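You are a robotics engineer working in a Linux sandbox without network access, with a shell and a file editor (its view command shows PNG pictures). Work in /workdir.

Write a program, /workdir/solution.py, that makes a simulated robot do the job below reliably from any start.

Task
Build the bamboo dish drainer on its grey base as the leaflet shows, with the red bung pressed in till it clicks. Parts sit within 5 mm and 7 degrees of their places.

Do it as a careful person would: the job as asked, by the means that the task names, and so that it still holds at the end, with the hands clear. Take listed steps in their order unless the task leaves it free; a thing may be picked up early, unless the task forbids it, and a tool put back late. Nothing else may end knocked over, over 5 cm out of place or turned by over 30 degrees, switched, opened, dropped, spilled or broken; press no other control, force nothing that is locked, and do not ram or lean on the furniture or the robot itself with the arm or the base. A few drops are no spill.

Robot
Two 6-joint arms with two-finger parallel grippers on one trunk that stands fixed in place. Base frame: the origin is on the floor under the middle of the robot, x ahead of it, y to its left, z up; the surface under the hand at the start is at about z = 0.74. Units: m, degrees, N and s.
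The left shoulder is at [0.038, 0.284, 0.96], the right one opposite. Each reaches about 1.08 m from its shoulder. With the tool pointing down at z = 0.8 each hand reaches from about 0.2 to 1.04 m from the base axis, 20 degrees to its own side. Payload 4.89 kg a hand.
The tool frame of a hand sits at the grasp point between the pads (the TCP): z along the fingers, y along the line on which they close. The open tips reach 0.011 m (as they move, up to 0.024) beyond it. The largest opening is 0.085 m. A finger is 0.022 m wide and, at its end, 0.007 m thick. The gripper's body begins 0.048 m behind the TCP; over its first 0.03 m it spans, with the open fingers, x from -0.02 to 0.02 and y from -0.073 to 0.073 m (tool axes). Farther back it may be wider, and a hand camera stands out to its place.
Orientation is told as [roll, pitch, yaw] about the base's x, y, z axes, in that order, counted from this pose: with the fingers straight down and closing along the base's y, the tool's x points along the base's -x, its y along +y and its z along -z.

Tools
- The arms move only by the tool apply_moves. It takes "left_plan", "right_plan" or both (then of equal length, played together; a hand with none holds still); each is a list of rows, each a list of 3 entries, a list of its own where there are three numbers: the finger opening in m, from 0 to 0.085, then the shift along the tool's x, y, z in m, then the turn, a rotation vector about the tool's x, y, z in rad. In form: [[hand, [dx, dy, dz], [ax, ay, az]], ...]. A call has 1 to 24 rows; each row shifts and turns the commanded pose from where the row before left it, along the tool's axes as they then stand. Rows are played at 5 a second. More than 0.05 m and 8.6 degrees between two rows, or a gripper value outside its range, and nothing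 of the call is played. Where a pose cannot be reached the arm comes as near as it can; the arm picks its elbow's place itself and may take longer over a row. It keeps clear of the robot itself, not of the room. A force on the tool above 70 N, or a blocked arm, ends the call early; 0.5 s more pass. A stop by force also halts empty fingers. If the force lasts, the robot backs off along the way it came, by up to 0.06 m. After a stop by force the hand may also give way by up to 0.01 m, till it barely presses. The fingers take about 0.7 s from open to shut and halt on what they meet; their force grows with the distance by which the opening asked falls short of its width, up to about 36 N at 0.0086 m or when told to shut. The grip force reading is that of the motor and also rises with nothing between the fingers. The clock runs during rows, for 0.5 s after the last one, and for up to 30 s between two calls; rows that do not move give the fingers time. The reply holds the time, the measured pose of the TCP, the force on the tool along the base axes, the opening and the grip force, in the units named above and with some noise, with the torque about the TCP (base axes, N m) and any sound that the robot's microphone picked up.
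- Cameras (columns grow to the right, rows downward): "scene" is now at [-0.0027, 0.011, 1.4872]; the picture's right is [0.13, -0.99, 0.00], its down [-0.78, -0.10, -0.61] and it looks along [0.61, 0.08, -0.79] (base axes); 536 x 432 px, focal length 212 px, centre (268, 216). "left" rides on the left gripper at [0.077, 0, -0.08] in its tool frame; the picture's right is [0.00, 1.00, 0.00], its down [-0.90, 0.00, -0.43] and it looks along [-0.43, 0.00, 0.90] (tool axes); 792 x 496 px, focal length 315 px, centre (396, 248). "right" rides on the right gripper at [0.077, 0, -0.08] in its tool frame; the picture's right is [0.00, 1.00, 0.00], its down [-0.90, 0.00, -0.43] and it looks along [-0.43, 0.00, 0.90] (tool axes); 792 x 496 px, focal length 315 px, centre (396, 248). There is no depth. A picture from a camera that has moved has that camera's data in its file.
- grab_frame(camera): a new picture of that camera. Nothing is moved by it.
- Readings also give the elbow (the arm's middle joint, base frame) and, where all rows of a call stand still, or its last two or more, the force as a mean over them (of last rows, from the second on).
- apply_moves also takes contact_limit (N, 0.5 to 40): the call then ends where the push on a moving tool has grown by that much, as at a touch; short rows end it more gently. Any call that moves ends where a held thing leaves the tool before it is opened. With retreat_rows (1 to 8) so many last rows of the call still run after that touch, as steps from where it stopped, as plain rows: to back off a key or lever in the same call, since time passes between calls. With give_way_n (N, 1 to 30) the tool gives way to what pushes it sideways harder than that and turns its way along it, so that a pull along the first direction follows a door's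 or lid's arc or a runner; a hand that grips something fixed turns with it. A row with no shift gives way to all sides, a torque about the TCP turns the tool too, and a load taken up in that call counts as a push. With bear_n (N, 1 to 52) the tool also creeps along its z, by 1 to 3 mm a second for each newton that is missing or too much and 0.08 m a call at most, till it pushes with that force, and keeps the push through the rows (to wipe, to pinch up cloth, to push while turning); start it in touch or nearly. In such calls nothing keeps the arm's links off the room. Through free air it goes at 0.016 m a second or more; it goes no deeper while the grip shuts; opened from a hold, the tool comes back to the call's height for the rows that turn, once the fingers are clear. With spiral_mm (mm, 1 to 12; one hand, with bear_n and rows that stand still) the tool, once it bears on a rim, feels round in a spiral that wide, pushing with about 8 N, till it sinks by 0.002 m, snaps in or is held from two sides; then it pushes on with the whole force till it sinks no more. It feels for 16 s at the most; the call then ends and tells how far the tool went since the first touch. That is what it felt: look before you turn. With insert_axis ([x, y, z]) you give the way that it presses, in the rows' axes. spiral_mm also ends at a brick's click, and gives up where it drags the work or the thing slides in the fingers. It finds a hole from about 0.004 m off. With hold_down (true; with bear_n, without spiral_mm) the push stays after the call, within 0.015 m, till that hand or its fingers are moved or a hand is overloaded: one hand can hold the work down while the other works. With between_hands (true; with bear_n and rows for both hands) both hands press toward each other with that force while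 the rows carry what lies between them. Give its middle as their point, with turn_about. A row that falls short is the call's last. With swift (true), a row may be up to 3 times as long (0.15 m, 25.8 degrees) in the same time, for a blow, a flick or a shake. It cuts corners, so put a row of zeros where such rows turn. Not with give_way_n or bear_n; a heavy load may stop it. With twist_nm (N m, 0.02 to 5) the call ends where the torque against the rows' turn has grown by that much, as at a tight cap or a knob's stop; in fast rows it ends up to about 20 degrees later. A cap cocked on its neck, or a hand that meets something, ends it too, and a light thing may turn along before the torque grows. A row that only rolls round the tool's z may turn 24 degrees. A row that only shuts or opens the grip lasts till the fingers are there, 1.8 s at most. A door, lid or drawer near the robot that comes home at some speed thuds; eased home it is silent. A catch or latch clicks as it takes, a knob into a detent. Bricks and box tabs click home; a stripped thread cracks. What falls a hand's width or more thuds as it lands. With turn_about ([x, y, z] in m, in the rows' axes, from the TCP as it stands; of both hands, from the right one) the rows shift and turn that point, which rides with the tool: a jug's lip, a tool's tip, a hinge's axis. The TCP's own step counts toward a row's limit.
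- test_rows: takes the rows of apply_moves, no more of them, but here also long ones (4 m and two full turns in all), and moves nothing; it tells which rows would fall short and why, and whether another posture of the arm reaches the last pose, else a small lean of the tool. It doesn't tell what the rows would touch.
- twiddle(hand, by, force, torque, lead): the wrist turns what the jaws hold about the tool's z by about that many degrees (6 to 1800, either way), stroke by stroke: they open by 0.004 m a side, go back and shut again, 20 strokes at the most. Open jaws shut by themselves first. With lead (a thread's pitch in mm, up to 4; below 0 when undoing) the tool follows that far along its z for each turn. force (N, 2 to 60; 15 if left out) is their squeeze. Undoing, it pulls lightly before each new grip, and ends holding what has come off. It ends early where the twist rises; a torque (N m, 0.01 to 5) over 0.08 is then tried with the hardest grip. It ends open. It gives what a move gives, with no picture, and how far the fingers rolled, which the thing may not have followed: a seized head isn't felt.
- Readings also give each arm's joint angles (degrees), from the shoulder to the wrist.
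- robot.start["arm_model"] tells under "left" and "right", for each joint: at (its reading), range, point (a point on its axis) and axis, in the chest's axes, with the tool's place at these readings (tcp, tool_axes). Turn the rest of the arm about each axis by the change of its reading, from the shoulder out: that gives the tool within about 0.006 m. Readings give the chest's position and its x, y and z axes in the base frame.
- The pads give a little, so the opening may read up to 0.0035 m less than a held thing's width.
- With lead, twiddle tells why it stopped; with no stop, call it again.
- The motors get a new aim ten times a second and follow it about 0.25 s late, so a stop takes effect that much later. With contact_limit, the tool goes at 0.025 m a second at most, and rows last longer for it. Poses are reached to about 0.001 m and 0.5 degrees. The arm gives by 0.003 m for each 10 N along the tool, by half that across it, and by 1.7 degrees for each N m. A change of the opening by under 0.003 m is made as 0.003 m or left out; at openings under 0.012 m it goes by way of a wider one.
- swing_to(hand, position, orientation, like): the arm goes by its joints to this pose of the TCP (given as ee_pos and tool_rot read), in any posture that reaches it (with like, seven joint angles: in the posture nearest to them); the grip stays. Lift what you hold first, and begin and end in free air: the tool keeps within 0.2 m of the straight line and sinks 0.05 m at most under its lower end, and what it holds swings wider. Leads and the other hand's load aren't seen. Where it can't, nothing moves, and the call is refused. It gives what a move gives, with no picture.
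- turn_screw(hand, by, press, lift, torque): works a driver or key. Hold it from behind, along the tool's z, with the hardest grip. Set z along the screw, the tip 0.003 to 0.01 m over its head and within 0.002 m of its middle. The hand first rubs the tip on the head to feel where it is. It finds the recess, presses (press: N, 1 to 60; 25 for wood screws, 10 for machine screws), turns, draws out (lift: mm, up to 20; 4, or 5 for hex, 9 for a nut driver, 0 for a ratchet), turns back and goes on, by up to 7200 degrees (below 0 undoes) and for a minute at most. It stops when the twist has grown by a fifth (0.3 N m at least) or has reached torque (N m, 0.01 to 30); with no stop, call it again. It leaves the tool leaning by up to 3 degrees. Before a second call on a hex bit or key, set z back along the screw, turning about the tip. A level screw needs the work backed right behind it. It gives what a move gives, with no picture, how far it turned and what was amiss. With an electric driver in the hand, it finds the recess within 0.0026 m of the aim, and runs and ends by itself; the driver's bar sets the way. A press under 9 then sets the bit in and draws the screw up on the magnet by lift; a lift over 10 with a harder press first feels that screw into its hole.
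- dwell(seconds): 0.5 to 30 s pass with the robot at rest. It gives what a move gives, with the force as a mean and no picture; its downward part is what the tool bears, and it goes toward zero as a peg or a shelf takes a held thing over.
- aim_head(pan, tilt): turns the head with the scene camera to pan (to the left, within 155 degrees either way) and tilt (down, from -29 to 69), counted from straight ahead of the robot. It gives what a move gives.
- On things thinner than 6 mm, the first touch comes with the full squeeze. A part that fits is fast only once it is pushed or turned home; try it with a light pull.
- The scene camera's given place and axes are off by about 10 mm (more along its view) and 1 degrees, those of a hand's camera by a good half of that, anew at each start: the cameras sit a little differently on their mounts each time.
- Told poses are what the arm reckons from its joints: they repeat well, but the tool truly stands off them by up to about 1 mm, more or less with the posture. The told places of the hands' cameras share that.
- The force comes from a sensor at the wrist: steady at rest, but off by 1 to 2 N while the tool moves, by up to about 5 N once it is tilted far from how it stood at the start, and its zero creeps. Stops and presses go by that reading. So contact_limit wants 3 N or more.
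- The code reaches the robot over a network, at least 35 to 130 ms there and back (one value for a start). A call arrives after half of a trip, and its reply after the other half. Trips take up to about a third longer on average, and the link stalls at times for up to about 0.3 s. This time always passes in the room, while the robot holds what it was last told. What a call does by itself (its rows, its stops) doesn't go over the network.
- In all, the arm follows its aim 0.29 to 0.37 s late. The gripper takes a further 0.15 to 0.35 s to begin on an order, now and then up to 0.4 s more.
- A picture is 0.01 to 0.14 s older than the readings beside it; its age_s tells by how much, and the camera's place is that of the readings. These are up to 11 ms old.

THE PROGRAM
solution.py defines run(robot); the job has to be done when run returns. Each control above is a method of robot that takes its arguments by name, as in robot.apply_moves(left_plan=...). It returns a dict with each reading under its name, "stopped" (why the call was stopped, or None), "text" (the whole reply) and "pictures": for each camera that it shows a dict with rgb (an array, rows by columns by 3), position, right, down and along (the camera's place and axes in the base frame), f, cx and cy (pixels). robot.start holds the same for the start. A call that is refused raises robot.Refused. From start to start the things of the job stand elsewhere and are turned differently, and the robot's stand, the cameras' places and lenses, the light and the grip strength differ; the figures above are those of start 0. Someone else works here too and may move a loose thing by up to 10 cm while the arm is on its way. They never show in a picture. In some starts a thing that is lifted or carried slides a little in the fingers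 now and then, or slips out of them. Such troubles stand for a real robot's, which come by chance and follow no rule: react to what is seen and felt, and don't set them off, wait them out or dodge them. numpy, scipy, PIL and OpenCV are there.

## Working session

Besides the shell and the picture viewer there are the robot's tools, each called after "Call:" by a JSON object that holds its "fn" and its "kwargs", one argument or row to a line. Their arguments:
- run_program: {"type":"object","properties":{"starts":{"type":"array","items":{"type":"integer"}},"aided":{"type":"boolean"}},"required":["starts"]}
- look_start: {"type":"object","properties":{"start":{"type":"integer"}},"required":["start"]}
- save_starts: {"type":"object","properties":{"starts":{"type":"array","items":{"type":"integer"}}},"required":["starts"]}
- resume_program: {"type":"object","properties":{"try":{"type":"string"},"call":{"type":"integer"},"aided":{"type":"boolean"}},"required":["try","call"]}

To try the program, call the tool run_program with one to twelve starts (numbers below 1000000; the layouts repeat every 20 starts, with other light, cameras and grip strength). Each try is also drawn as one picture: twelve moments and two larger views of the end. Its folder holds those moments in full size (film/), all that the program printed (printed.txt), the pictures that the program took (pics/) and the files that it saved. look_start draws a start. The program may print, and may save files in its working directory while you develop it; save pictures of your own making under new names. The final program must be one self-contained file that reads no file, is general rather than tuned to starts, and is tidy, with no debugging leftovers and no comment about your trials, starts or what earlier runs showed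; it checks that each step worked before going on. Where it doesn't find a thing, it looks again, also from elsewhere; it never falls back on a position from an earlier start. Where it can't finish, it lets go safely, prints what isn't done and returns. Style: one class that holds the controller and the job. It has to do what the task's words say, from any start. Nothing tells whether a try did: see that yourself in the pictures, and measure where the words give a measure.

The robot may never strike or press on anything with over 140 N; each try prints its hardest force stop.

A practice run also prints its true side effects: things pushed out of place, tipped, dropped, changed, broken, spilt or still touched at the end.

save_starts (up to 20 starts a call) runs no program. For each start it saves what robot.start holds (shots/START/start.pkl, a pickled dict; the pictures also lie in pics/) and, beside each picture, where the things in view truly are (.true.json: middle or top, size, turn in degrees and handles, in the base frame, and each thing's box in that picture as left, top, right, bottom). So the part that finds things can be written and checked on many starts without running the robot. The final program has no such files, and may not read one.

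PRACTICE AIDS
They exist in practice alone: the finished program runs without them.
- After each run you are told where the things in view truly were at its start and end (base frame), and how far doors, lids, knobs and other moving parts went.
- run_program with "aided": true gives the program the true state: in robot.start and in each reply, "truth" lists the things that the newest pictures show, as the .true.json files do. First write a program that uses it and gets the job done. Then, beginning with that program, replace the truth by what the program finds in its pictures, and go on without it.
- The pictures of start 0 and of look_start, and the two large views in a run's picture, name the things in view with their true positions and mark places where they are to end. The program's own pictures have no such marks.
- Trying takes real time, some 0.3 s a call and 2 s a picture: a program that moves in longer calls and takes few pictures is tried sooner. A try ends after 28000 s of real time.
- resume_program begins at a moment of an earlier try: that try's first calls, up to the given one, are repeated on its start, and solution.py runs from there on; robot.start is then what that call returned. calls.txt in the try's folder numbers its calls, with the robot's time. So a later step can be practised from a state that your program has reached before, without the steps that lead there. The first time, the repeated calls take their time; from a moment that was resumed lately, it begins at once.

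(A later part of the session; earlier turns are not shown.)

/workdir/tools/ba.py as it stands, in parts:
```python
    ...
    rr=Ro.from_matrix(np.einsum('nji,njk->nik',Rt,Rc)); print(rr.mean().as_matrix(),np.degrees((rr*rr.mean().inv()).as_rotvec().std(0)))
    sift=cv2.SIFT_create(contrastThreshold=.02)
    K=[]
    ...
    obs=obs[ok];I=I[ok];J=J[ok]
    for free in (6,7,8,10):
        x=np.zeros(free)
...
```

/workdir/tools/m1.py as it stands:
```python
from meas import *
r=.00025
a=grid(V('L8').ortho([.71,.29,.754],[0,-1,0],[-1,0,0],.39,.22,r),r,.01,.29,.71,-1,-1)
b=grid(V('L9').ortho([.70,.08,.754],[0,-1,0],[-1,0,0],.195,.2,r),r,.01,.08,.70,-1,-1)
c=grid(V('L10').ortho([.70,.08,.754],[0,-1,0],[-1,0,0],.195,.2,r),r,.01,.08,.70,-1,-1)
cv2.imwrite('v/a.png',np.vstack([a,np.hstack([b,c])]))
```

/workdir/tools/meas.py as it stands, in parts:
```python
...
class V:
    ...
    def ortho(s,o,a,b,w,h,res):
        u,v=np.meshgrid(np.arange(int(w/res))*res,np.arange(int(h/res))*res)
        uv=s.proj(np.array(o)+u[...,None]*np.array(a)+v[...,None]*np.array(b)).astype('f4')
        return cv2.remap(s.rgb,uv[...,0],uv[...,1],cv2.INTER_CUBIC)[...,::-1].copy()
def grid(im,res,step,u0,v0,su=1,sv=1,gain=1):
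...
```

View /workdir/v/a.png

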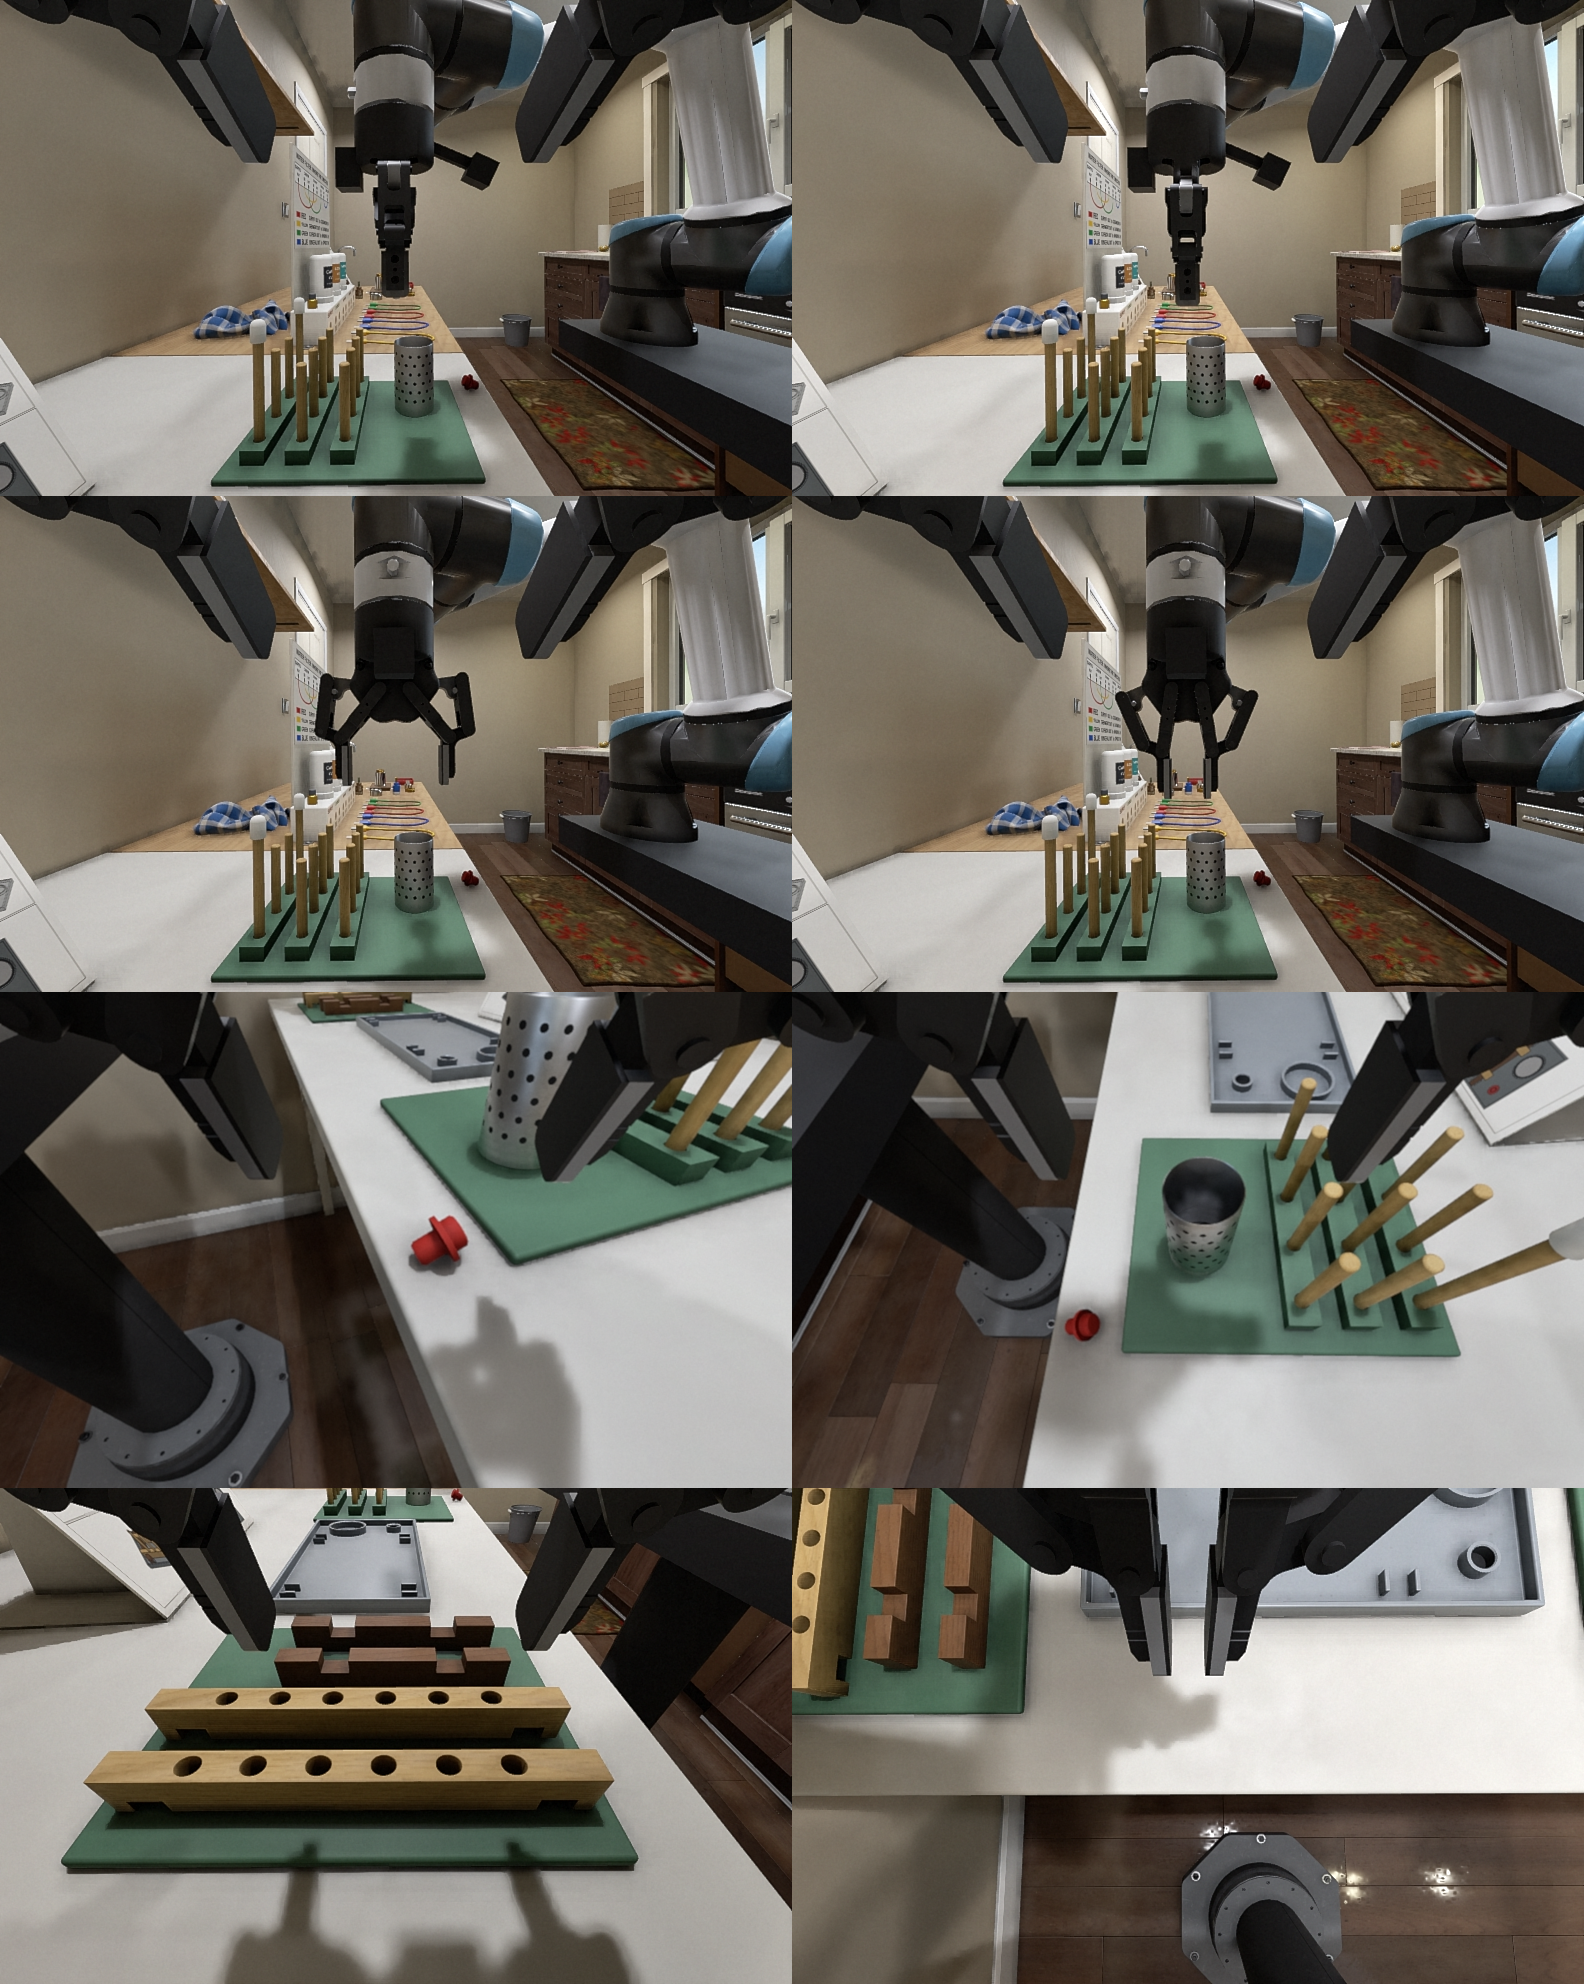

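```bash
cd /workdir; python3 tools/m1.py && echo ok
```

```text
ok
```

View /workdir/v/a.png

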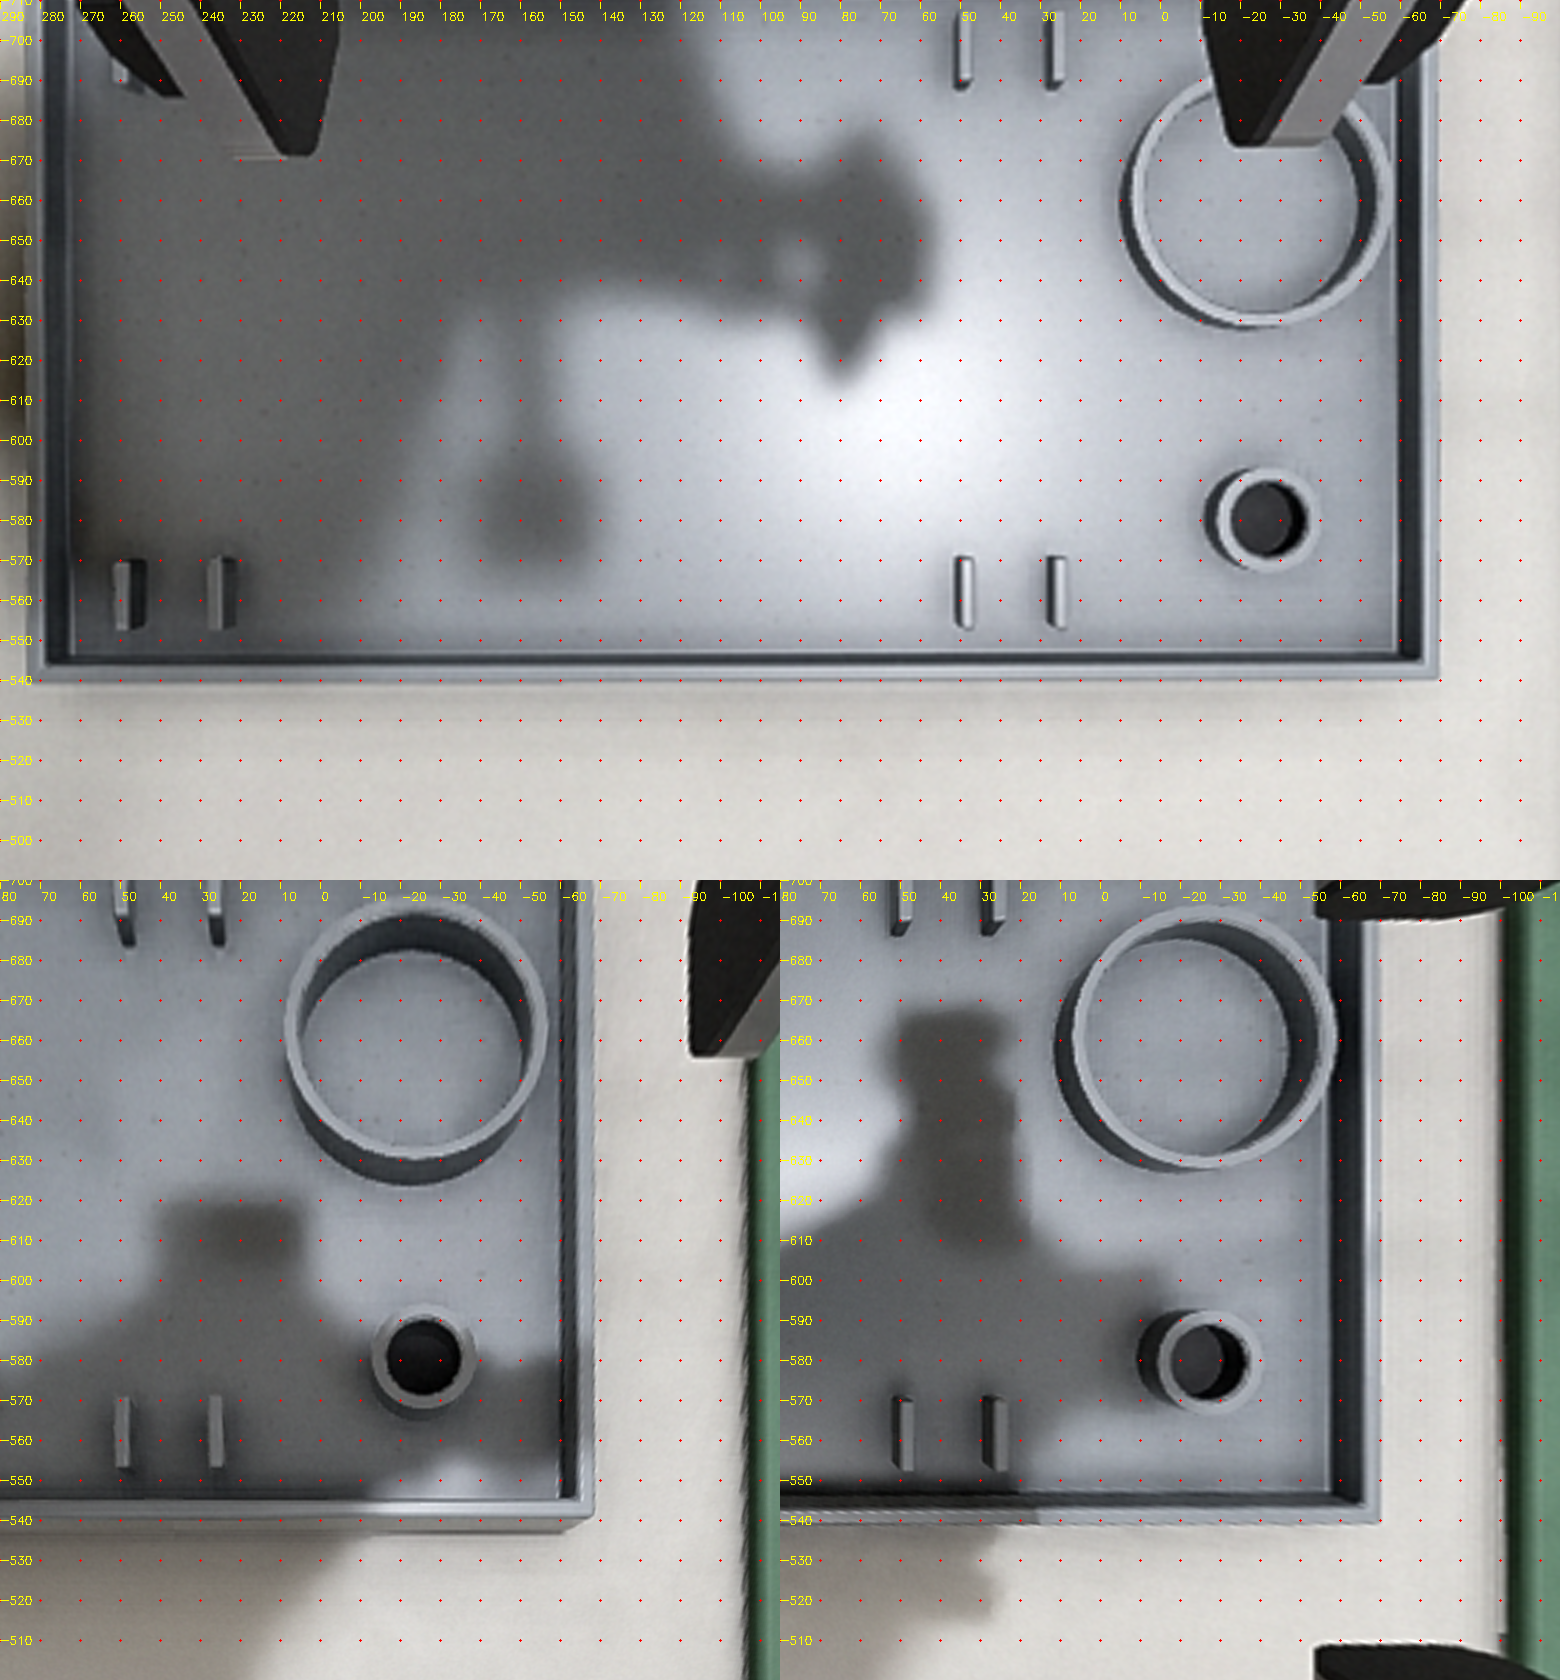

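```bash
cd /workdir; cat > tools/m2.py <<'E'
from meas import *
def crop(v,x0,y0,w,h,s,gain=1):
    im=v.rgb[y0:y0+h,x0:x0+w,::-1][::-1,::-1]
    im=np.clip(255*(im/255.)**(1/gain),0,255).astype('u1')
    return cv2.resize(im,None,fx=s,fy=s,interpolation=cv2.INTER_CUBIC)
r=.0004
g1=grid(V('G90_30',H='L').ortho([.66,-.1,1.12],[-1,0,0],[0,0,-1],.22,.21,r),r,.01,.11,.17,-1,-1,1.8)
g2=grid(V('G0_30',H='L').ortho([.63,-.1,1.12],[-1,0,0],[0,0,-1],.2,.21,r),r,.01,.08,.17,-1,-1,1.8)
g3=grid(V('G90_85',H='L').ortho([.65,-.1,1.12],[-1,0,0],[0,0,-1],.2,.21,r),r,.01,.1,.17,-1,-1,1.8)
top=np.hstack([g1,g2,g3])
a=crop(V('Lg30'),270,290,260,175,3,1.8); b=crop(V('Lg85'),470,315,255,175,3,1.8)
mid=np.hstack([a,b]); mid=np.pad(mid,((0,0),(0,top.shape[1]-mid.shape[1]),(0,0)))
cv2.imwrite('v/a.png',np.vstack([top,mid]))
E
python3 tools/m2.py && echo ok
```

```text
ok
```

View /workdir/v/a.png

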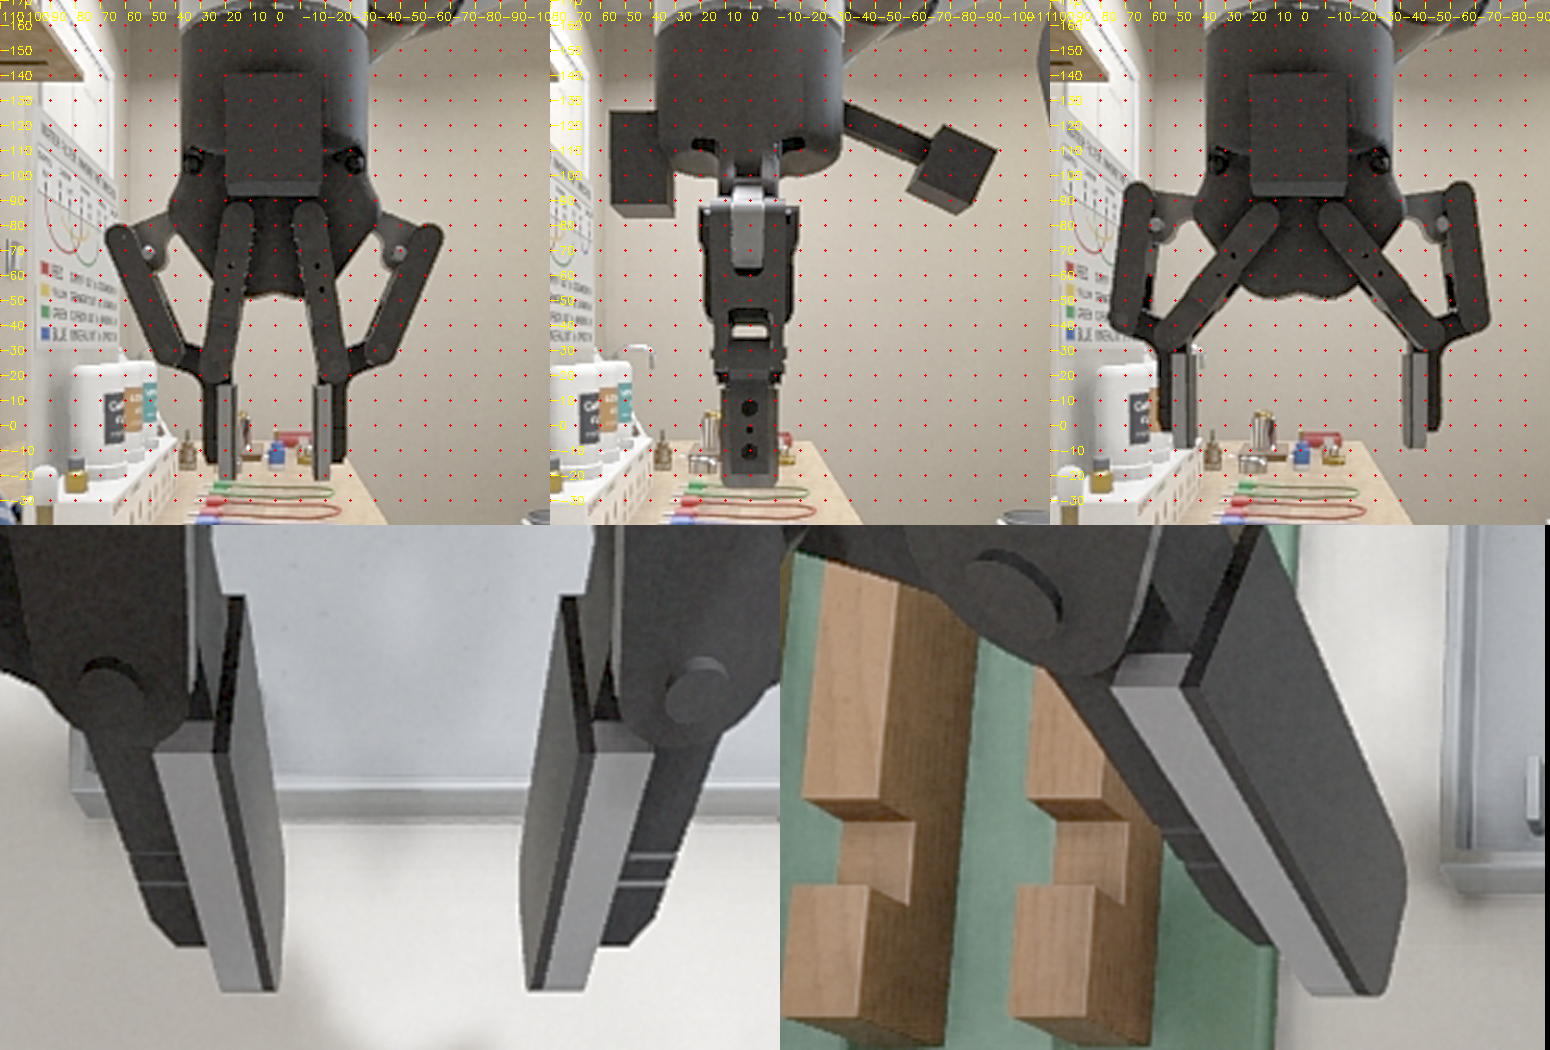

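```bash
cd /workdir; sed -e 's/^    sift=cv2/    if len(sys.argv)>1: C=T+Rt@rel.mean(0); Rc=Rt@rr.mean().as_matrix()\n    sift=cv2/' -e 's/for free in (6,7,8,10)/for free in (6,)/' tools/ba.py > tools/ba2.py; python3 tools/ba2.py tool | grep -E '^[LR] '; cat > tools/m3.py <<'E'
from meas import *
R0=np.diag([-1.,1,-1])
for H,hand,N in (('L','left',20),('R','right',17)):
  for i in range(N):
    p=V(f'{H}{i}').p
    Rc=Ro.from_matrix(np.stack([p['right'],p['down'],p['along']],1)).as_matrix()
    Rt=Ro.from_euler('xyz',p['st'][hand+'_tool_rot'],degrees=True).as_matrix()@R0; T=np.array(p['st'][hand+'_ee_pos'])
    M=Ro.from_matrix(np.array([[0,-.9026,-.4305],[1,0,0],[0,-.4305,.9026]])).as_matrix()
    R2=Rc@M.T
    print(H,i,T,p['st'][hand+'_tool_rot'],'d',((p['position']-R2@[.077,0,-.08]-T)*1000).round(2),np.degrees(Ro.from_matrix(R2@Rt.T).as_rotvec()).round(2))
E
python3 tools/m3.py
```

```text
L 6 2885 [ 0.1816 -6.6249  7.7511] [-0.0512 -0.1365  0.067 ] [] 0.24825499807955284 341.7234904664262
R 6 4161 [ 4.1706  2.5611 11.7771] [-0.5936  0.2316 -0.4997] [] 0.22918950323517626 416.637607802131
L 0 [0.6417 0.1    0.996 ] [-0.1, -15.0, 0.1] d [-0.2  -0.07  1.65] [-0.06 -0.12 -0.02]
L 1 [0.6884 0.0232 1.0074] [0.2, -10.3, 39.8] d [-0.45  0.36  1.51] [-0.11 -0.05  0.02]
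L 2 [0.6884 0.1766 1.0067] [-0.1, -10.2, -39.9] d [-0.14 -0.18  1.51] [-0.08 -0.11  0.02]
L 3 [0.6939 0.1332 0.9949] [-0.2, 10.0, -80.0] d [-0.17  0.09  1.08] [-0.1  -0.15  0.01]
L 4 [0.6227 0.1    0.9847] [0.1, -0.2, -0.3] d [-0.2   0.04  1.29] [-0.08 -0.09 -0.06]
L 5 [0.6942 0.0674 0.9935] [0.2, 10.0, 80.2] d [-0.51 -0.21  1.23] [-0.12 -0.08  0.01]
L 6 [0.6395 0.0344 0.9503] [20.1, -20.0, 0.0] d [-0.3   0.29  1.84] [-0.05 -0.07  0.02]
L 7 [0.6401 0.165  0.9503] [-19.9, -20.0, 0.0] d [-0.36 -0.01  1.68] [-0.09 -0.11 -0.06]
L 8 [0.6337 0.0999 0.9351] [-0.5, 24.8, 0.0] d [-0.2   0.16  1.54] [-0.09 -0.09  0.03]
L 9 [0.5816 0.0006 0.8588] [0.0, 0.1, -0.1] d [-0.34  0.27  1.56] [-0.   -0.15  0.01]
L 10 [0.6002 0.0182 0.8562] [0.1, 0.2, -90.1] d [-0.26  0.03  1.58] [-0.11 -0.05 -0.03]
L 11 [0.5996 0.2174 0.859 ] [0.1, 0.1, -90.1] d [-0.25 -0.28  1.58] [-0.01 -0.07 -0.03]
L 12 [0.5825 0.1996 0.8573] [-0.1, 0.2, 0.1] d [-0.38  0.24  1.33] [-0.09 -0.07 -0.02]
L 13 [0.6002 0.0694 0.885 ] [0.2, 0.1, 89.9] d [-0.21 -0.02  1.19] [-0.05 -0.14 -0.02]
L 14 [0.5796 0.3804 0.8611] [-0.3, -0.1, 90.3] d [-0.42  0.2   1.4 ] [-0.1  -0.14  0.02]
L 15 [0.5803 0.4919 0.8594] [0.1, -0.1, 89.8] d [-0.3  -0.04  1.27] [-0.13 -0.1  -0.02]
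L 16 [0.5886 0.4699 0.8602] [-0.2, 10.1, 0.1] d [-0.17  0.04  1.64] [-0.09 -0.09 -0.03]
L 17 [0.5804 0.4286 0.8603] [0.1, -0.2, -90.2] d [-0.32  0.1   1.49] [-0.02 -0.11  0.04]
L 18 [0.5779 0.5198 0.8516] [0.2, -18.4, -90.0] d [-0.19 -0.12  1.8 ] [-0.12 -0.1  -0.03]
L 19 [0.5473 0.5269 0.8511] [-0.1, -19.9, -40.0] d [-0.31  0.07  1.58] [-0.09 -0.07 -0.  ]
R 0 [0.6422 0.101  0.9963] [0.1, -15.2, -0.1] d [ 0.4  -0.12 -0.02] [-0.1  -0.12 -0.06]
R 1 [0.6882 0.0233 1.0077] [-0.1, -10.0, 39.9] d [ 0.25 -0.24 -0.27] [-0.1  -0.04  0.02]
R 2 [0.689  0.1765 1.0075] [-0.2, -10.0, -40.0] d [ 0.15 -0.48 -0.33] [-0.05 -0.11 -0.03]
R 3 [0.6935 0.1341 0.9941] [-0.2, 10.1, -79.8] d [ 0.18 -0.24 -0.08] [-0.06 -0.11  0.04]
R 4 [0.6225 0.0993 0.9848] [0.2, -0.1, -0.2] d [ 0.3  -0.34  0.19] [-0.06 -0.04  0.02]
R 5 [0.6943 0.0671 0.9937] [0.2, 9.9, 80.1] d [ 0.38 -0.47 -0.05] [-0.11 -0.07 -0.05]
R 6 [0.6395 0.0346 0.9503] [20.0, -20.2, -0.1] d [ 0.04 -0.12 -0.11] [-0.05 -0.1   0.02]
R 7 [0.6401 0.1649 0.9506] [-20.0, -19.8, 0.1] d [ 0.19 -0.25 -0.09] [-0.1  -0.06 -0.04]
R 8 [0.6338 0.0998 0.9349] [-0.1, 24.9, 0.0] d [-0.   -0.64 -0.3 ] [-0.1  -0.13 -0.04]
R 9 [0.5821 0.0001 0.8579] [-0.3, 0.1, 0.0] d [ 0.02 -0.34 -0.17] [-0.05 -0.12 -0.03]
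R 10 [ 0.649  -0.1775  0.9719] [0.0, 0.1, -90.3] d [ 0.16 -0.2  -0.4 ] [-0.1  -0.1   0.02]
R 11 [ 0.607  -0.2203  0.9713] [0.2, -0.1, 0.3] d [ 0.12 -0.32 -0.19] [-0.07 -0.13 -0.07]
R 12 [ 0.6502 -0.2634  0.9724] [0.0, -0.1, 89.6] d [-0.14 -0.22 -0.42] [-0.04 -0.08 -0.01]
R 13 [ 0.5201 -0.3009  0.9453] [0.0, 0.4, 90.1] d [ 0.24 -0.11 -0.38] [-0.04 -0.08 -0.04]
R 14 [ 0.4098 -0.3284  0.8499] [0.1, -0.3, 90.1] d [ 0.31 -0.45 -0.46] [-0.12 -0.08 -0.06]
R 15 [ 0.4031 -0.3395  0.8205] [-0.1, -20.1, 69.9] d [ 0.02 -0.17 -0.49] [-0.06 -0.13  0.01]
R 16 [ 0.426  -0.3206  0.8203] [0.0, 10.0, 0.1] d [ 0.16 -0.46  0.03] [-0.05 -0.08  0.02]
```

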